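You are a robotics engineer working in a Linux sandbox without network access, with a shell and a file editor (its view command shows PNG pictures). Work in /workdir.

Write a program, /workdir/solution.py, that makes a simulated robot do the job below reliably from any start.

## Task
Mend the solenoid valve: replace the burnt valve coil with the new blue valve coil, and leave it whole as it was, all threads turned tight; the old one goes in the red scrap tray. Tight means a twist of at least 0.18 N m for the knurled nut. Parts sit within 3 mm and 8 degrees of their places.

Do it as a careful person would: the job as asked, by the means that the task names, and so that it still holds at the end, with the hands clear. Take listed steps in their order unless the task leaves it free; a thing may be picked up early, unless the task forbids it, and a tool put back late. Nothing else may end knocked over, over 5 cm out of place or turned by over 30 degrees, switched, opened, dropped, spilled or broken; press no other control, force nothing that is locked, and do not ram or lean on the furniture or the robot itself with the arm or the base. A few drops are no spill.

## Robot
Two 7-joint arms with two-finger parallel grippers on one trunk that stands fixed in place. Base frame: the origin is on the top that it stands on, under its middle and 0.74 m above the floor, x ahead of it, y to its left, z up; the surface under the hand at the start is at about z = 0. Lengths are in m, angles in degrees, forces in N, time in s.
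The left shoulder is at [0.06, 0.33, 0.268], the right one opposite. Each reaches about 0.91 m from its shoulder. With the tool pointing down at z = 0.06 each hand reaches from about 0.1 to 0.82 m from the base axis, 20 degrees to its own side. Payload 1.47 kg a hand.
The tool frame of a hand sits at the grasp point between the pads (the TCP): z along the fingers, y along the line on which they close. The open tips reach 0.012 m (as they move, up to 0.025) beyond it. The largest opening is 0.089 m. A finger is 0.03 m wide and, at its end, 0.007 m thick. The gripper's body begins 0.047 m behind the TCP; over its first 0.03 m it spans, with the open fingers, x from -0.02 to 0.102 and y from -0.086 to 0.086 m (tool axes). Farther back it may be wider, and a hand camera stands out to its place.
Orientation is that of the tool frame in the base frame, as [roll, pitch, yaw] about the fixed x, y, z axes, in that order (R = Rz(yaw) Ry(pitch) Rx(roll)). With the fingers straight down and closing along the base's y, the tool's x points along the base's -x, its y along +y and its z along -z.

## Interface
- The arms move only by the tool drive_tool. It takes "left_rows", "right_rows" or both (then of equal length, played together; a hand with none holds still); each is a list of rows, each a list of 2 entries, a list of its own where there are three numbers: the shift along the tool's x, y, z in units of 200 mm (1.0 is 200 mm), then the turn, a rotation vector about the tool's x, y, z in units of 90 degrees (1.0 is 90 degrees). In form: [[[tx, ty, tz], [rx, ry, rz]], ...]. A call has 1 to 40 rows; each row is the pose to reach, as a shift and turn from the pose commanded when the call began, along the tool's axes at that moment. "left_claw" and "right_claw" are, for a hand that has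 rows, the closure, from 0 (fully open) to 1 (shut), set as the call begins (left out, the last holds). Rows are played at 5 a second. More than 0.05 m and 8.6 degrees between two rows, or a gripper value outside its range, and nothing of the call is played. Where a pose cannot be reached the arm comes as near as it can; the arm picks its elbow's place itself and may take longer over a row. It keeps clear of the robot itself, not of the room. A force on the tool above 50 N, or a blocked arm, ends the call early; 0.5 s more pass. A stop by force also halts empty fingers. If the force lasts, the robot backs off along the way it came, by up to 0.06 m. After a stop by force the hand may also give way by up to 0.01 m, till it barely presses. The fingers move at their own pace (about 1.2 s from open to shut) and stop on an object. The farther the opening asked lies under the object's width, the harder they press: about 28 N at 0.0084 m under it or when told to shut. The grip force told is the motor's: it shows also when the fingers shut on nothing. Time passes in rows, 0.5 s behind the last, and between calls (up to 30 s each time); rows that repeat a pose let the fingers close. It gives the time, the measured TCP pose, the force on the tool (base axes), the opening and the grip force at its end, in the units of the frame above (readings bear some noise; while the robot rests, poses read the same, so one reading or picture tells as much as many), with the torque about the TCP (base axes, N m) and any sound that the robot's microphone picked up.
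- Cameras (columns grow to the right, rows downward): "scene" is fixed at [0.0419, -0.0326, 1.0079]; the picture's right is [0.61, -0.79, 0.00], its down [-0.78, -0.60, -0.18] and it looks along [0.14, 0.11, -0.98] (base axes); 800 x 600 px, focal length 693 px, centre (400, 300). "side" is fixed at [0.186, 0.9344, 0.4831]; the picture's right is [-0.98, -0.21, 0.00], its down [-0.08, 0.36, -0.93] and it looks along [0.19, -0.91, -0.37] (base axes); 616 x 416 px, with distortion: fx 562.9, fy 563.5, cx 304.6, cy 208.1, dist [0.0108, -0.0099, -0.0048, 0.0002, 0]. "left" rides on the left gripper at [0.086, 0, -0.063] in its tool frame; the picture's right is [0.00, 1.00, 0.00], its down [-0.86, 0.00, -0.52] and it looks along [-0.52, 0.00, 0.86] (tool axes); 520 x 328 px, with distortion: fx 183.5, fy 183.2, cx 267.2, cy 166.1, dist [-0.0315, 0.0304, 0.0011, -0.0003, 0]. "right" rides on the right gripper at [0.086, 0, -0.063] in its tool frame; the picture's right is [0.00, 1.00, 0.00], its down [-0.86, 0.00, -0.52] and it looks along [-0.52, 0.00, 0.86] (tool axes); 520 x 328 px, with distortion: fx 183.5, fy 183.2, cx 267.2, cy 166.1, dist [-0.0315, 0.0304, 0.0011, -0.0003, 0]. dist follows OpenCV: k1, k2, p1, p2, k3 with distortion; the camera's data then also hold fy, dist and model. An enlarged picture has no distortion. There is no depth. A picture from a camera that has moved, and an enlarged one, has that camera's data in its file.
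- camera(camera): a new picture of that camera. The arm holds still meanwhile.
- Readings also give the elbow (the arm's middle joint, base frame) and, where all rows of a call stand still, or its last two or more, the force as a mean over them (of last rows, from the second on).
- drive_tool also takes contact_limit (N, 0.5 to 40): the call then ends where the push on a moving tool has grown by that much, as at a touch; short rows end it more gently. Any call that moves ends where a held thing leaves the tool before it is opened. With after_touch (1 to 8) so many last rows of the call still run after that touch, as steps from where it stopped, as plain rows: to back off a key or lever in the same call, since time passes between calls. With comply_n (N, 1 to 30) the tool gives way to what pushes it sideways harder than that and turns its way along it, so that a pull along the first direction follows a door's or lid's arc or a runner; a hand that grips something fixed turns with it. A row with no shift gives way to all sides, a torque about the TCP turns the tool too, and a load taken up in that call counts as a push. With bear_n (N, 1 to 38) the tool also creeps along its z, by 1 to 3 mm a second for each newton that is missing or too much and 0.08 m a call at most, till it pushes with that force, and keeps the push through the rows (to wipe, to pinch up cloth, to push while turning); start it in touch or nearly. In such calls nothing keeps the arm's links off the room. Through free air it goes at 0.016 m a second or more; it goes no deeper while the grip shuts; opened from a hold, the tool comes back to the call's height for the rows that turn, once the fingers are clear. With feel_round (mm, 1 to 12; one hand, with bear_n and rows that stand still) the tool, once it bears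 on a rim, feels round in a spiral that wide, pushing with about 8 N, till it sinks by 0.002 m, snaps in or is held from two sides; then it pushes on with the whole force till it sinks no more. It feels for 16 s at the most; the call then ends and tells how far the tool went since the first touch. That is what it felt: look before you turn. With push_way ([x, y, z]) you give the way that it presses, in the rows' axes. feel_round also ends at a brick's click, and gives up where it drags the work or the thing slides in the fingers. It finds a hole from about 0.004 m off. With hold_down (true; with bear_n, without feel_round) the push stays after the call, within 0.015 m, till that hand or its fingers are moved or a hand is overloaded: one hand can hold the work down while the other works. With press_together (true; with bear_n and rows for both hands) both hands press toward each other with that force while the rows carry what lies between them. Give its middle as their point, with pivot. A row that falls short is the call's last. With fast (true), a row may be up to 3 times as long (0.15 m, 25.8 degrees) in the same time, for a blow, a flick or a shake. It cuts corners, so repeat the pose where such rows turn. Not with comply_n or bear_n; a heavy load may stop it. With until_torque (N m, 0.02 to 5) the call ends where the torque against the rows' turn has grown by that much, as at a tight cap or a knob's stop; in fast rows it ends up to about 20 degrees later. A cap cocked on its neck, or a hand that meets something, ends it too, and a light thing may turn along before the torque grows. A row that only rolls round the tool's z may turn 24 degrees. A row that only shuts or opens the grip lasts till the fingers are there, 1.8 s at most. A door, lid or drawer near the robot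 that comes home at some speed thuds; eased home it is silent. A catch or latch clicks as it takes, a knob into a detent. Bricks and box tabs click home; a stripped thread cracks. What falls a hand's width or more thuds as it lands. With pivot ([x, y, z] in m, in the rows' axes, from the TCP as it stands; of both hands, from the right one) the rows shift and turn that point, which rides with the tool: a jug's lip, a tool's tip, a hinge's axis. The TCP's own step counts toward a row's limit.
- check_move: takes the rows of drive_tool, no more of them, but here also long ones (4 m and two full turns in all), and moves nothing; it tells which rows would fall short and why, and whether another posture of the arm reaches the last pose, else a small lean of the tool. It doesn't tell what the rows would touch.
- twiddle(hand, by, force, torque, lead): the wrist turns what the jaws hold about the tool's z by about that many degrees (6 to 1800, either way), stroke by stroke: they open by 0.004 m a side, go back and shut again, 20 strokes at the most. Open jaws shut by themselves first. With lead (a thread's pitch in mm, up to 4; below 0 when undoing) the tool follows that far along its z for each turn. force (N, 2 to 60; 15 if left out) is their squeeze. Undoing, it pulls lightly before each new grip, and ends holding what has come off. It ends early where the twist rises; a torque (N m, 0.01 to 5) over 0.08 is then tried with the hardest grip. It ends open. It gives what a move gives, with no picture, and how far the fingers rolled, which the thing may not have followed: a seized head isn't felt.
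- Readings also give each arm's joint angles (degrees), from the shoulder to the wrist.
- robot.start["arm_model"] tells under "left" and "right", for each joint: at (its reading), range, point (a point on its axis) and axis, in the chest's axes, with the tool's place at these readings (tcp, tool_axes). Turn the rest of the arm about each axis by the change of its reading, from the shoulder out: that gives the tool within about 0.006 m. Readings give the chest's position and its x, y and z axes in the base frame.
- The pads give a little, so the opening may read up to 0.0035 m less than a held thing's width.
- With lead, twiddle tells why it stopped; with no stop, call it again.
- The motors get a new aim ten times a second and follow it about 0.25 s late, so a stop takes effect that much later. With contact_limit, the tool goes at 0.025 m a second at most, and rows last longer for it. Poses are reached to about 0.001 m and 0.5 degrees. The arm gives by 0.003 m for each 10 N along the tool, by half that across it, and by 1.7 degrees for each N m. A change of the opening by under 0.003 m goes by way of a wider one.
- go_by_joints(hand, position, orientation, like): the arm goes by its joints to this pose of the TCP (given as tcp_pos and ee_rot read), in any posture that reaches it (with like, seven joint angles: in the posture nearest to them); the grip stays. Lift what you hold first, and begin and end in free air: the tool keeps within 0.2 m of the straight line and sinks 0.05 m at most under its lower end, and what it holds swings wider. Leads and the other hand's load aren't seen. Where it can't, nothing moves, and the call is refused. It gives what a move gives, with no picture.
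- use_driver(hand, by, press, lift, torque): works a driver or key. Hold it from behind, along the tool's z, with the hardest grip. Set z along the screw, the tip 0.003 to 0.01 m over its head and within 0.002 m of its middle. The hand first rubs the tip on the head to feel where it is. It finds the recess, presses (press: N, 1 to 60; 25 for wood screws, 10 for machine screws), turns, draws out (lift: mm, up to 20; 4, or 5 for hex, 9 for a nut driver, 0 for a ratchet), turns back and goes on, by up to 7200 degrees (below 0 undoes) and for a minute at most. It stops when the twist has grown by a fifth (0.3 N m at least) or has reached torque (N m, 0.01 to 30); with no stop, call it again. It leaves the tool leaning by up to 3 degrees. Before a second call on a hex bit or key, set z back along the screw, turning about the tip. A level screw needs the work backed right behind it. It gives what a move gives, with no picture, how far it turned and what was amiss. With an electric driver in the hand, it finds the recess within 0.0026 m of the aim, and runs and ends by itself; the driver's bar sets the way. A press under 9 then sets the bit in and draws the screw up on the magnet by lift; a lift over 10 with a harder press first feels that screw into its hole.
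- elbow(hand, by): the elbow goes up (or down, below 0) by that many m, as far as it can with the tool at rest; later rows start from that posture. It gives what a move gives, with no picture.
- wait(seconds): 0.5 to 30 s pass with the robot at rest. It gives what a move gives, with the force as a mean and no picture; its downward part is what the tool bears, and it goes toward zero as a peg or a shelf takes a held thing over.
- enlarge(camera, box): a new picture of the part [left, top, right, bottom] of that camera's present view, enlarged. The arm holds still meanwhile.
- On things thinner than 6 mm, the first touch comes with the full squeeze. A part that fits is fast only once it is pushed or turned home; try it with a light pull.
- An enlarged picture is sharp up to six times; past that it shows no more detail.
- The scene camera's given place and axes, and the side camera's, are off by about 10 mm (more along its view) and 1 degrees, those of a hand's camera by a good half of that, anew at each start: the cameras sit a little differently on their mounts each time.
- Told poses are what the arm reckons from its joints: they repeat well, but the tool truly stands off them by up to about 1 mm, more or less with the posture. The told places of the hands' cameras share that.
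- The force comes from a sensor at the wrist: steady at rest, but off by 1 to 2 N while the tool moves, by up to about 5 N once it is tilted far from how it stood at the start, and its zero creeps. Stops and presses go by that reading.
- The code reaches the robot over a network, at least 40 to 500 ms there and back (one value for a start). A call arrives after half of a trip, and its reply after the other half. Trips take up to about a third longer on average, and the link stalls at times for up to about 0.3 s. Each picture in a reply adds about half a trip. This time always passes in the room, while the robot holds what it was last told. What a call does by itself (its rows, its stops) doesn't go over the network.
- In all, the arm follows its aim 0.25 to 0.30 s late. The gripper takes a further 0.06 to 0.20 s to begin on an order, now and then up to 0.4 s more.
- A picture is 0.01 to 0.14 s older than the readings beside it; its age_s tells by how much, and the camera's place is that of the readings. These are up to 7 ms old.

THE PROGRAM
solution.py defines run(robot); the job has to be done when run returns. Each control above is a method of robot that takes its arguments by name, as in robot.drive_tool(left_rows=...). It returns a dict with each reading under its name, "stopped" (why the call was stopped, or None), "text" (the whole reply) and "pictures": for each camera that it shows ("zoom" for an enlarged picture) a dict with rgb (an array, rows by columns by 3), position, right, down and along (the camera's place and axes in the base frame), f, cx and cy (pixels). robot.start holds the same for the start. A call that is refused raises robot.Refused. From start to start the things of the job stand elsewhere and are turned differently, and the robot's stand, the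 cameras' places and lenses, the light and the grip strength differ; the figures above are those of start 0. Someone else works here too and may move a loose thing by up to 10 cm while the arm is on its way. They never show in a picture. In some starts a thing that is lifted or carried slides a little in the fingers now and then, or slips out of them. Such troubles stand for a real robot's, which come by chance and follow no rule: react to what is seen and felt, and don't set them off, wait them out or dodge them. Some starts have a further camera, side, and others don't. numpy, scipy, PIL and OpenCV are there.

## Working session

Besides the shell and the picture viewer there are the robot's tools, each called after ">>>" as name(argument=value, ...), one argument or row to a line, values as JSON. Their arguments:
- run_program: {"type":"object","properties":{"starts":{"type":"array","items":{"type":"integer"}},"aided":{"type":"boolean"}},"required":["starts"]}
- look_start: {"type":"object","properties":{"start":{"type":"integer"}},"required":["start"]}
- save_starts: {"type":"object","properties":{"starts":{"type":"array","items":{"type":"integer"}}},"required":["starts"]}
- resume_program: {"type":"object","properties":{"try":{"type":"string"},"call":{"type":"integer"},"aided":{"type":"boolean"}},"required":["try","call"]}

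Start 0 reads:
time_s: 0.0
left_tcp_pos: [0.4494, 0.4569, 0.271]
left_ee_rot: [-180.0, 0.0, -179.9]
left_ft_force: [0.0, 0.0, 0.0]
left_torque: [0.0, 0.0, 0.0]
left_finger_gap: 0.0887
left_gripper_force: 0.1
left_joint angles: [-57.2, -16.1, 35.2, 123.2, 9.7, 70.3, 153.7]
left_elbow: [0.064, 0.2801, 0.5611]
right_tcp_pos: [0.3905, -0.0301, 0.314]
right_ee_rot: [180.0, 0.0, -179.9]
right_ft_force: [0.0, 0.0, 0.0]
right_torque: [0.0, 0.0, 0.0]
right_finger_gap: 0.0887
right_gripper_force: 0.1
right_joint angles: [36.9, -6.5, 5.0, 109.9, 0.6, 76.6, -138.3]
right_elbow: [0.0719, -0.3149, 0.5651]
chest position: [0.0, 0.0, 0.2681]
chest axes: [[1.0, 0.0004, 0.0], [-0.0004, 1.0, 0.0], [0.0, 0.0, 1.0]]
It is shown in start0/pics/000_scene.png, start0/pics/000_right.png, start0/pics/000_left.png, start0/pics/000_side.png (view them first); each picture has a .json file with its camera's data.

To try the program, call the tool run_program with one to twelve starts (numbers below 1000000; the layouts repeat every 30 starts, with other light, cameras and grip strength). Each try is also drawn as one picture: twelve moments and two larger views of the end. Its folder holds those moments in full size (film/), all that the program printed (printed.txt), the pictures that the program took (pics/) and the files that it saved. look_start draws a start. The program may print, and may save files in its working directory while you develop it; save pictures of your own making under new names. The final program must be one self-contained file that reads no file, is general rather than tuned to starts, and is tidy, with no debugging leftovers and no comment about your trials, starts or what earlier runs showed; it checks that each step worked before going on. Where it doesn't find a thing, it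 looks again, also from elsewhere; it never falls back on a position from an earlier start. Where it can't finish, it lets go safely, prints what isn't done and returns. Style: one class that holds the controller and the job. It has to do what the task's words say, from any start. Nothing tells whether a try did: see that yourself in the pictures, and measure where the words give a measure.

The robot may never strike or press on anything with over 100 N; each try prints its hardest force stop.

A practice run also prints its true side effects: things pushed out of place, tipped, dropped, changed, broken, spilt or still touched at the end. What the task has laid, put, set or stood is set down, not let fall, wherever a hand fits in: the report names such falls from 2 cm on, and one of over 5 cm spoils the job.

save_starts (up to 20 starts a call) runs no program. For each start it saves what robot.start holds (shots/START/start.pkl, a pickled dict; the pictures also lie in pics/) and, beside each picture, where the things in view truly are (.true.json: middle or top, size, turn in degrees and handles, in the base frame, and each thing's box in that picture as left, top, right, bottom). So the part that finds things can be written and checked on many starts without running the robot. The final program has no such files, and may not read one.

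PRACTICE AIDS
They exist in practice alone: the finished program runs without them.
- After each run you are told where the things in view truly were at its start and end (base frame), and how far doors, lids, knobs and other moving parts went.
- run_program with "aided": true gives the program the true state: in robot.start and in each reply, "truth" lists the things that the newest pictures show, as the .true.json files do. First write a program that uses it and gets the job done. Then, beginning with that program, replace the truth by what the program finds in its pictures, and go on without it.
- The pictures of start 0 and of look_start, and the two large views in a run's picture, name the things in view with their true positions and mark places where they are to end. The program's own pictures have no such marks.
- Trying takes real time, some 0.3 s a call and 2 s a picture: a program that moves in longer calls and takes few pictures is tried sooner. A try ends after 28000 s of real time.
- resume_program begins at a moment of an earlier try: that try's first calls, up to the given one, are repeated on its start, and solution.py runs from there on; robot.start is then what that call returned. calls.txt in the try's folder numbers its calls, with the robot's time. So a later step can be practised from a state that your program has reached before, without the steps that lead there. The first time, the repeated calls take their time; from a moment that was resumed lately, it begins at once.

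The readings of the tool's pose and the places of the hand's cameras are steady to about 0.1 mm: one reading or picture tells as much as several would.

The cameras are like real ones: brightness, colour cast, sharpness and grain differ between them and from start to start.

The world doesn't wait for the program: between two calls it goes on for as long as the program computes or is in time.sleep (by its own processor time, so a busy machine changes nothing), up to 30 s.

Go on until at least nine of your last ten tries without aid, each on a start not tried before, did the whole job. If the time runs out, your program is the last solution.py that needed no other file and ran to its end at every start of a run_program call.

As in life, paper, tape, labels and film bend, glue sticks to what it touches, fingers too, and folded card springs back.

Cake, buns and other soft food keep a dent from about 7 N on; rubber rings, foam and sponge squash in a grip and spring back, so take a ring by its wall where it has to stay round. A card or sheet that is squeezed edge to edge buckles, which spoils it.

```bash
cd /workdir; ls -laR . | head -50; cat start0/pics/*.json; nproc; free -g
```

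```text
.:
total 16
drwxr-xr-x  4 agent agent 4096 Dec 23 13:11 .
drwxr-xr-x 22 root  root  4096 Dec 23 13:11 ..
drwxr-xr-x  2 agent agent 4096 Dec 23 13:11 pics
drwxr-xr-x  3 agent agent 4096 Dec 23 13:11 start0

./pics:
total 8
drwxr-xr-x 2 agent agent 4096 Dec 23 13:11 .
drwxr-xr-x 4 agent agent 4096 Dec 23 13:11 ..

./start0:
total 12
drwxr-xr-x 3 agent agent 4096 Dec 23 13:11 .
drwxr-xr-x 4 agent agent 4096 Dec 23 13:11 ..
drwxr-xr-x 2 agent agent 4096 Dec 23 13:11 pics

./start0/pics:
total 1584
drwxr-xr-x 2 agent agent   4096 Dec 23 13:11 .
drwxr-xr-x 3 agent agent   4096 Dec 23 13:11 ..
-rw-r--r-- 1 agent agent    275 Jan  1  1970 000_left.json
-rw-r--r-- 1 agent agent 256694 Jan  1  1970 000_left.png
-rw-r--r-- 1 agent agent    274 Jan  1  1970 000_right.json
-rw-r--r-- 1 agent agent 271549 Jan  1  1970 000_right.png
-rw-r--r-- 1 agent agent    199 Jan  1  1970 000_scene.json
-rw-r--r-- 1 agent agent 701437 Jan  1  1970 000_scene.png
-rw-r--r-- 1 agent agent    277 Jan  1  1970 000_side.json
-rw-r--r-- 1 agent agent 359097 Jan  1  1970 000_side.png
{"position": [0.3625, 0.4576, 0.3352], "right": [-0.0016, 1.0, -0.0002], "down": [0.8571, 0.0015, 0.5153], "along": [0.5153, 0.0005, -0.8571], "f": 183.5, "cx": 267.2, "cy": 166.1, "fy": 183.2, "dist": [-0.0315, 0.0304, 0.0011, -0.0003, 0], "model": "radial", "age_s": 0.024}{"position": [0.3045, -0.03, 0.3769], "right": [-0.0014, 1.0, -0.0004], "down": [0.8569, 0.0014, 0.5155], "along": [0.5155, 0.0005, -0.8569], "f": 183.5, "cx": 267.2, "cy": 166.1, "fy": 183.2, "dist": [-0.0315, 0.0304, 0.0011, -0.0003, 0], "model": "radial", "age_s": 0.031}{"position": [0.0419, -0.0326, 1.0079], "right": [0.6071, -0.7947, 0.0], "down": [-0.7816, -0.5971, -0.1803], "along": [0.1433, 0.1095, -0.9836], "f": 692.9, "cx": 400.0, "cy": 300.0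, "age_s": 0.032}{"position": [0.186, 0.9344, 0.4831], "right": [-0.9781, -0.2079, 0.0], "down": [-0.0769, 0.3617, -0.9291], "along": [0.1932, -0.9088, -0.3698], "f": 562.9, "cx": 304.6, "cy": 208.1, "fy": 563.5, "dist": [0.0108, -0.0099, -0.0048, 0.0002, 0], "model": "radial", "age_s": 0.039}2
               total        used        free      shared  buff/cache   available
Mem:               3           0           3           0           0           3
Swap:              0           0           0
```

View /workdir/start0/pics/000_scene.png

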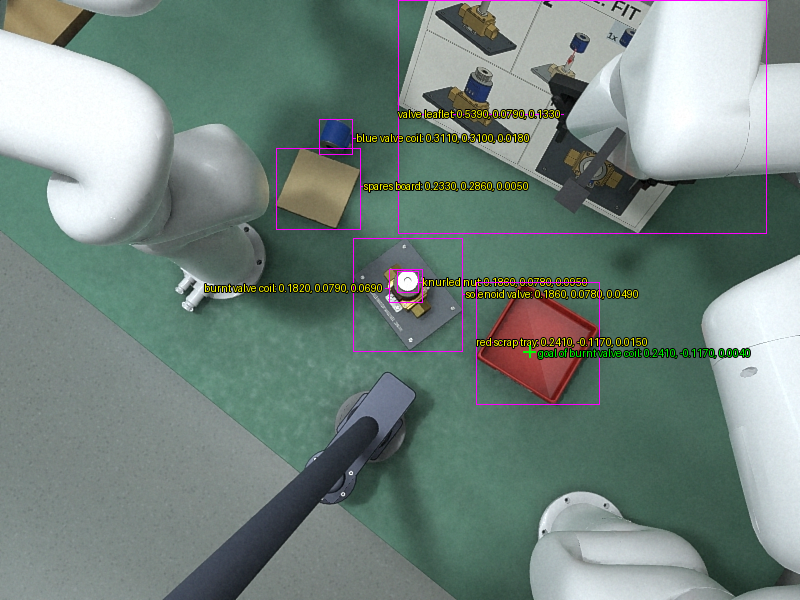

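View /workdir/start0/pics/000_right.png

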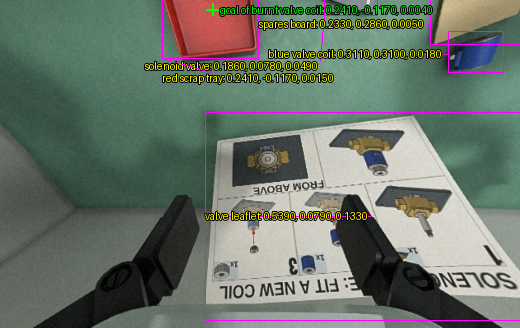

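View /workdir/start0/pics/000_left.png

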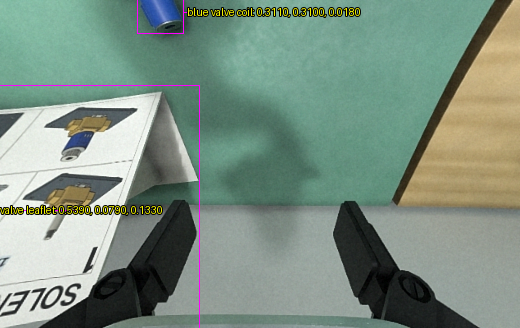

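View /workdir/start0/pics/000_side.png

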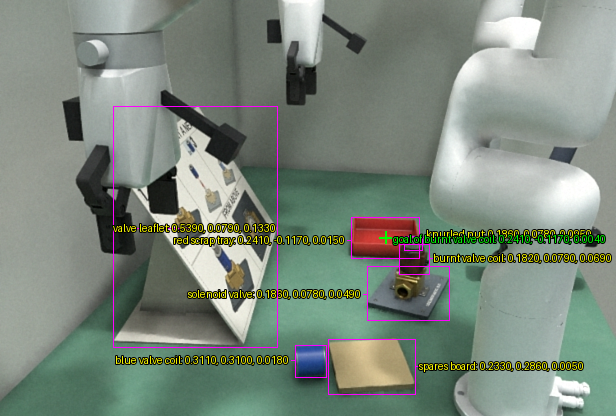

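>>> save_starts(
  starts=[0,1,2,3,4,5,6,7,8,9,10,11,12,13,14,15,16,17,18,19],
)

```text
shots/0: start.pkl, pics/000_scene.true.json, pics/000_right.true.json, pics/000_left.true.json, pics/000_side.true.json
shots/1: start.pkl, pics/000_scene.true.json, pics/000_right.true.json, pics/000_left.true.json, pics/000_side.true.json
shots/2: start.pkl, pics/000_scene.true.json, pics/000_right.true.json, pics/000_left.true.json, pics/000_side.true.json
shots/3: start.pkl, pics/000_scene.true.json, pics/000_right.true.json, pics/000_left.true.json, pics/000_side.true.json
shots/4: start.pkl, pics/000_scene.true.json, pics/000_right.true.json, pics/000_left.true.json, pics/000_side.true.json
shots/5: start.pkl, pics/000_scene.true.json, pics/000_right.true.json, pics/000_left.true.json, pics/000_side.true.json
shots/6: start.pkl, pics/000_scene.true.json, pics/000_right.true.json, pics/000_left.true.json, pics/000_side.true.json
shots/7: start.pkl, pics/000_scene.true.json, pics/000_right.true.json, pics/000_left.true.json, pics/000_side.true.json
shots/8: start.pkl, pics/000_scene.true.json, pics/000_right.true.json, pics/000_left.true.json, pics/000_side.true.json
shots/9: start.pkl, pics/000_scene.true.json, pics/000_right.true.json, pics/000_left.true.json, pics/000_side.true.json
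shots/10: start.pkl, pics/000_scene.true.json, pics/000_right.true.json, pics/000_left.true.json, pics/000_side.true.json
shots/11: start.pkl, pics/000_scene.true.json, pics/000_right.true.json, pics/000_left.true.json, pics/000_side.true.json
shots/12: start.pkl, pics/000_scene.true.json, pics/000_right.true.json, pics/000_left.true.json, pics/000_side.true.json
shots/13: start.pkl, pics/000_scene.true.json, pics/000_right.true.json, pics/000_left.true.json, pics/000_side.true.json
shots/14: start.pkl, pics/000_scene.true.json, pics/000_right.true.json, pics/000_left.true.json, pics/000_side.true.json
shots/15: start.pkl, pics/000_scene.true.json, pics/000_right.true.json, pics/000_left.true.json, pics/000_side.true.json
shots/16: start.pkl, pics/000_scene.true.json, pics/000_right.true.json, pics/000_left.true.json, pics/000_side.true.json
shots/17: start.pkl, pics/000_scene.true.json, pics/000_right.true.json, pics/000_left.true.json, pics/000_side.true.json
shots/18: start.pkl, pics/000_scene.true.json, pics/000_right.true.json, pics/000_left.true.json, pics/000_side.true.json
shots/19: start.pkl, pics/000_scene.true.json, pics/000_right.true.json, pics/000_left.true.json, pics/000_side.true.json
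```

>>> save_starts(
  starts=[20,21,22,23,24,25,26,27,28,29],
)

```text
shots/20: start.pkl, pics/000_scene.true.json, pics/000_right.true.json, pics/000_left.true.json, pics/000_side.true.json
shots/21: start.pkl, pics/000_scene.true.json, pics/000_right.true.json, pics/000_left.true.json, pics/000_side.true.json
shots/22: start.pkl, pics/000_scene.true.json, pics/000_right.true.json, pics/000_left.true.json, pics/000_side.true.json
shots/23: start.pkl, pics/000_scene.true.json, pics/000_right.true.json, pics/000_left.true.json, pics/000_side.true.json
shots/24: start.pkl, pics/000_scene.true.json, pics/000_right.true.json, pics/000_left.true.json, pics/000_side.true.json
shots/25: start.pkl, pics/000_scene.true.json, pics/000_right.true.json, pics/000_left.true.json, pics/000_side.true.json
shots/26: start.pkl, pics/000_scene.true.json, pics/000_right.true.json, pics/000_left.true.json, pics/000_side.true.json
shots/27: start.pkl, pics/000_scene.true.json, pics/000_right.true.json, pics/000_left.true.json, pics/000_side.true.json
shots/28: start.pkl, pics/000_scene.true.json, pics/000_right.true.json, pics/000_left.true.json, pics/000_side.true.json
shots/29: start.pkl, pics/000_scene.true.json, pics/000_right.true.json, pics/000_left.true.json, pics/000_side.true.json
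```

```bash
cd /workdir; ls shots/0 shots/0/pics; cat shots/0/pics/000_scene.true.json; echo; python3 -c "
import pickle
d=pickle.load(open('shots/0/start.pkl','rb'))
for k,v in d.items():
    if k=='pictures':
        for c,p in v.items(): print(c,{a:(b if a!='rgb' else b.shape) for a,b in p.items()})
    else: print(k,':',v)
"; python3 -c "import cv2,scipy,numpy,sys;print(cv2.__version__,scipy.__version__,numpy.__version__,sys.version)"; pip list 2>/dev/null
```

```text
shots/0:
pics
start.pkl

shots/0/pics:
000_left.json
000_left.png
000_left.true.json
000_right.json
000_right.png
000_right.true.json
000_scene.json
000_scene.png
000_scene.true.json
000_side.json
000_side.png
000_side.true.json
{"time_s": 0.0, "things": [{"name": "solenoid valve", "centre": [0.186, 0.078, 0.049], "size": [0.14, 0.1, 0.097], "yaw": -105.0, "tilt": 0, "foot_top_z": [0.0, 0.097], "box": [353, 238, 462, 351]}, {"name": "blue valve coil", "centre": [0.311, 0.31, 0.018], "size": [0.04, 0.047, 0.038], "yaw": 108.0, "tilt": 90, "foot_top_z": [-0.01, 0.047], "box": [319, 119, 352, 154]}, {"name": "knurled nut", "centre": [0.186, 0.078, 0.095], "size": [0.028, 0.028, 0.015], "yaw": -105.0, "tilt": 0, "foot_top_z": [0.088, 0.103], "box": [397, 271, 418, 292]}, {"name": "burnt valve coil", "centre": [0.182, 0.079, 0.069], "size": [0.04, 0.047, 0.038], "yaw": -105.0, "tilt": 0, "foot_top_z": [0.05, 0.088], "box": [389, 269, 422, 302]}, {"name": "red scrap tray", "top": [0.241, -0.117, 0.004], "size": [0.12, 0.12], "yaw": 95.0}, {"name": "valve leaflet", "centre": [0.539, 0.079, 0.133], "size": [0.42, 0.193, 0.265], "yaw": -82.0, "tilt": 0, "foot_top_z": [0.0, 0.265], "box": [398, 0, 766, 233]}, {"name": "red scrap tray", "centre": [0.241, -0.117, 0.015], "size": [0.13, 0.13, 0.03], "yaw": -85.0,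 "tilt": 0, "foot_top_z": [0.0, 0.03], "box": [476, 282, 599, 404]}, {"name": "spares board", "centre": [0.233, 0.286, 0.005], "size": [0.1, 0.1, 0.01], "yaw": -74.0, "tilt": 0, "foot_top_z": [0.0, 0.01], "box": [276, 148, 360, 229]}]}
stopped : None
text : time_s: 0.0
left_tcp_pos: [0.4494, 0.4569, 0.271]
left_ee_rot: [-180.0, 0.0, -179.9]
left_ft_force: [0.0, 0.0, 0.0]
left_torque: [0.0, 0.0, 0.0]
left_finger_gap: 0.0887
left_gripper_force: 0.1
left_joint angles: [-57.2, -16.1, 35.2, 123.2, 9.7, 70.3, 153.7]
left_elbow: [0.064, 0.2801, 0.5611]
right_tcp_pos: [0.3905, -0.0301, 0.314]
right_ee_rot: [180.0, 0.0, -179.9]
right_ft_force: [0.0, 0.0, 0.0]
right_torque: [0.0, 0.0, 0.0]
right_finger_gap: 0.0887
right_gripper_force: 0.1
right_joint angles: [36.9, -6.5, 5.0, 109.9, 0.6, 76.6, -138.3]
right_elbow: [0.0719, -0.3149, 0.5651]
chest position: [0.0, 0.0, 0.2681]
chest axes: [[1.0, 0.0004, 0.0], [-0.0004, 1.0, 0.0], [0.0, 0.0, 1.0]]
time_s : 0.0
left_tcp_pos : [0.4494, 0.4569, 0.271]
left_ee_rot : [-180.0, 0.0, -179.9]
left_ft_force : [0.0, 0.0, 0.0]
left_torque : [0.0, 0.0, 0.0]
left_finger_gap : 0.0887
left_gripper_force : 0.1
left_joint angles : [-57.2, -16.1, 35.2, 123.2, 9.7, 70.3, 153.7]
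left_elbow : [0.064, 0.2801, 0.5611]
right_tcp_pos : [0.3905, -0.0301, 0.314]
right_ee_rot : [180.0, 0.0, -179.9]
right_ft_force : [0.0, 0.0, 0.0]
right_torque : [0.0, 0.0, 0.0]
right_finger_gap : 0.0887
right_gripper_force : 0.1
right_joint angles : [36.9, -6.5, 5.0, 109.9, 0.6, 76.6, -138.3]
right_elbow : [0.0719, -0.3149, 0.5651]
chest position : [0.0, 0.0, 0.2681]
chest axes : [[1.0, 0.0004, 0.0], [-0.0004, 1.0, 0.0], [0.0, 0.0, 1.0]]
scene {'position': array([ 0.0419, -0.0326,  1.0079]), 'right': array([ 0.6071, -0.7947,  0.    ]), 'down': array([-0.7816, -0.5971, -0.1803]), 'along': array([ 0.1433,  0.1095, -0.9836]), 'f': 692.9, 'cx': 400.0, 'cy': 300.0, 'age_s': 0.032, 'rgb': (600, 800, 3)}
right {'position': array([ 0.3045, -0.03  ,  0.3769]), 'right': array([-1.4e-03,  1.0e+00, -4.0e-04]), 'down': array([0.8569, 0.0014, 0.5155]), 'along': array([ 5.155e-01,  5.000e-04, -8.569e-01]), 'f': 183.5, 'cx': 267.2, 'cy': 166.1, 'fy': 183.2, 'dist': array([-0.0315,  0.0304,  0.0011, -0.0003,  0.    ]), 'model': 'radial', 'age_s': 0.031, 'rgb': (328, 520, 3)}
left {'position': array([0.3625, 0.4576, 0.3352]), 'right': array([-1.6e-03,  1.0e+00, -2.0e-04]), 'down': array([0.8571, 0.0015, 0.5153]), 'along': array([ 5.153e-01,  5.000e-04, -8.571e-01]), 'f': 183.5, 'cx': 267.2, 'cy': 166.1, 'fy': 183.2, 'dist': array([-0.0315,  0.0304,  0.0011, -0.0003,  0.    ]), 'model': 'radial', 'age_s': 0.024, 'rgb': (328, 520, 3)}
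side {'position': array([0.186 , 0.9344, 0.4831]), 'right': array([-0.9781, -0.2079,  0.    ]), 'down': array([-0.0769,  0.3617, -0.9291]), 'along': array([ 0.1932, -0.9088, -0.3698]), 'f': 562.9, 'cx': 304.6, 'cy': 208.1, 'fy': 563.5, 'dist': array([ 0.0108, -0.0099, -0.0048,  0.0002,  0.    ]), 'model': 'radial', 'age_s': 0.039, 'rgb': (416, 616, 3)}
arm_model : {'left': {'at': [-57.17, -16.06, 35.19, 123.19, 9.74, 70.34, 153.68], 'range': [[-175.0, 175.0], [-116.0, 118.0], [-175.0, 175.0], [-3.0, 181.0], [-175.0, 175.0], [-95.0, 178.0], [-175.0, 175.0]], 'point': [[0.06, 0.33, 0.0], [0.06, 0.33, 0.0], [0.0161, 0.2619, 0.2816], [0.0638, 0.2801, 0.2935], [0.3816, 0.423, 0.25], [0.3816, 0.423, 0.25], [0.4497, 0.4568, 0.153]], 'axis': [[0.0, 0.0, -1.0], [-0.8403, 0.5421, 0.0], [0.15, 0.2325, -0.961], [-0.3866, 0.9083, 0.1594], [-0.8436, -0.4182, 0.3369], [-0.4441, 0.896, 0.0002], [0.0005, 0.0, 1.0]], 'slides': [False, False, False, False, False, False, False], 'tcp': [0.4496, 0.4568, 0.0032], 'tool_axes': [[-1.0, -0.0009, 0.0005], [-0.0009, 1.0, 0.0], [-0.0005, 0.0, -1.0]]}, 'right': {'at': [36.9, -6.5, 4.96, 109.87, 0.59, 76.62, -138.35], 'range': [[-175.0, 175.0], [-116.0, 118.0], [-175.0, 175.0], [-3.0, 181.0], [-175.0, 175.0], [-95.0, 178.0], [-175.0, 175.0]], 'point': [[0.06, -0.33, 0.0], [0.06, -0.33, 0.0], [0.0335, -0.3499, 0.2912], [0.0723, -0.3151, 0.2971], [0.3339, -0.0809, 0.2932], [0.3339, -0.0809, 0.2932], [0.3907, -0.0304, 0.1962]], 'axis': [[0.0, 0.0, 1.0], [-0.6004, 0.7997, 0.0], [-0.0906, -0.068, 0.9936], [-0.6669, 0.7451, -0.0098], [0.7264, 0.6472, -0.2315], [-0.6652, 0.7467, 0.0003], [-0.0003, 0.0001, -1.0]], 'slides': [False, False, False, False, False, False, False], 'tcp': [0.3906, -0.0303, 0.0464], 'tool_axes': [[-1.0, -0.0007, 0.0003], [-0.0007, 1.0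, 0.0001], [-0.0003, 0.0001, -1.0]]}}
4.12.0 1.16.1 2.3.5 3.13.15 (main, Aug  5 2026, 12:25:43) [GCC 15.3.0]
```

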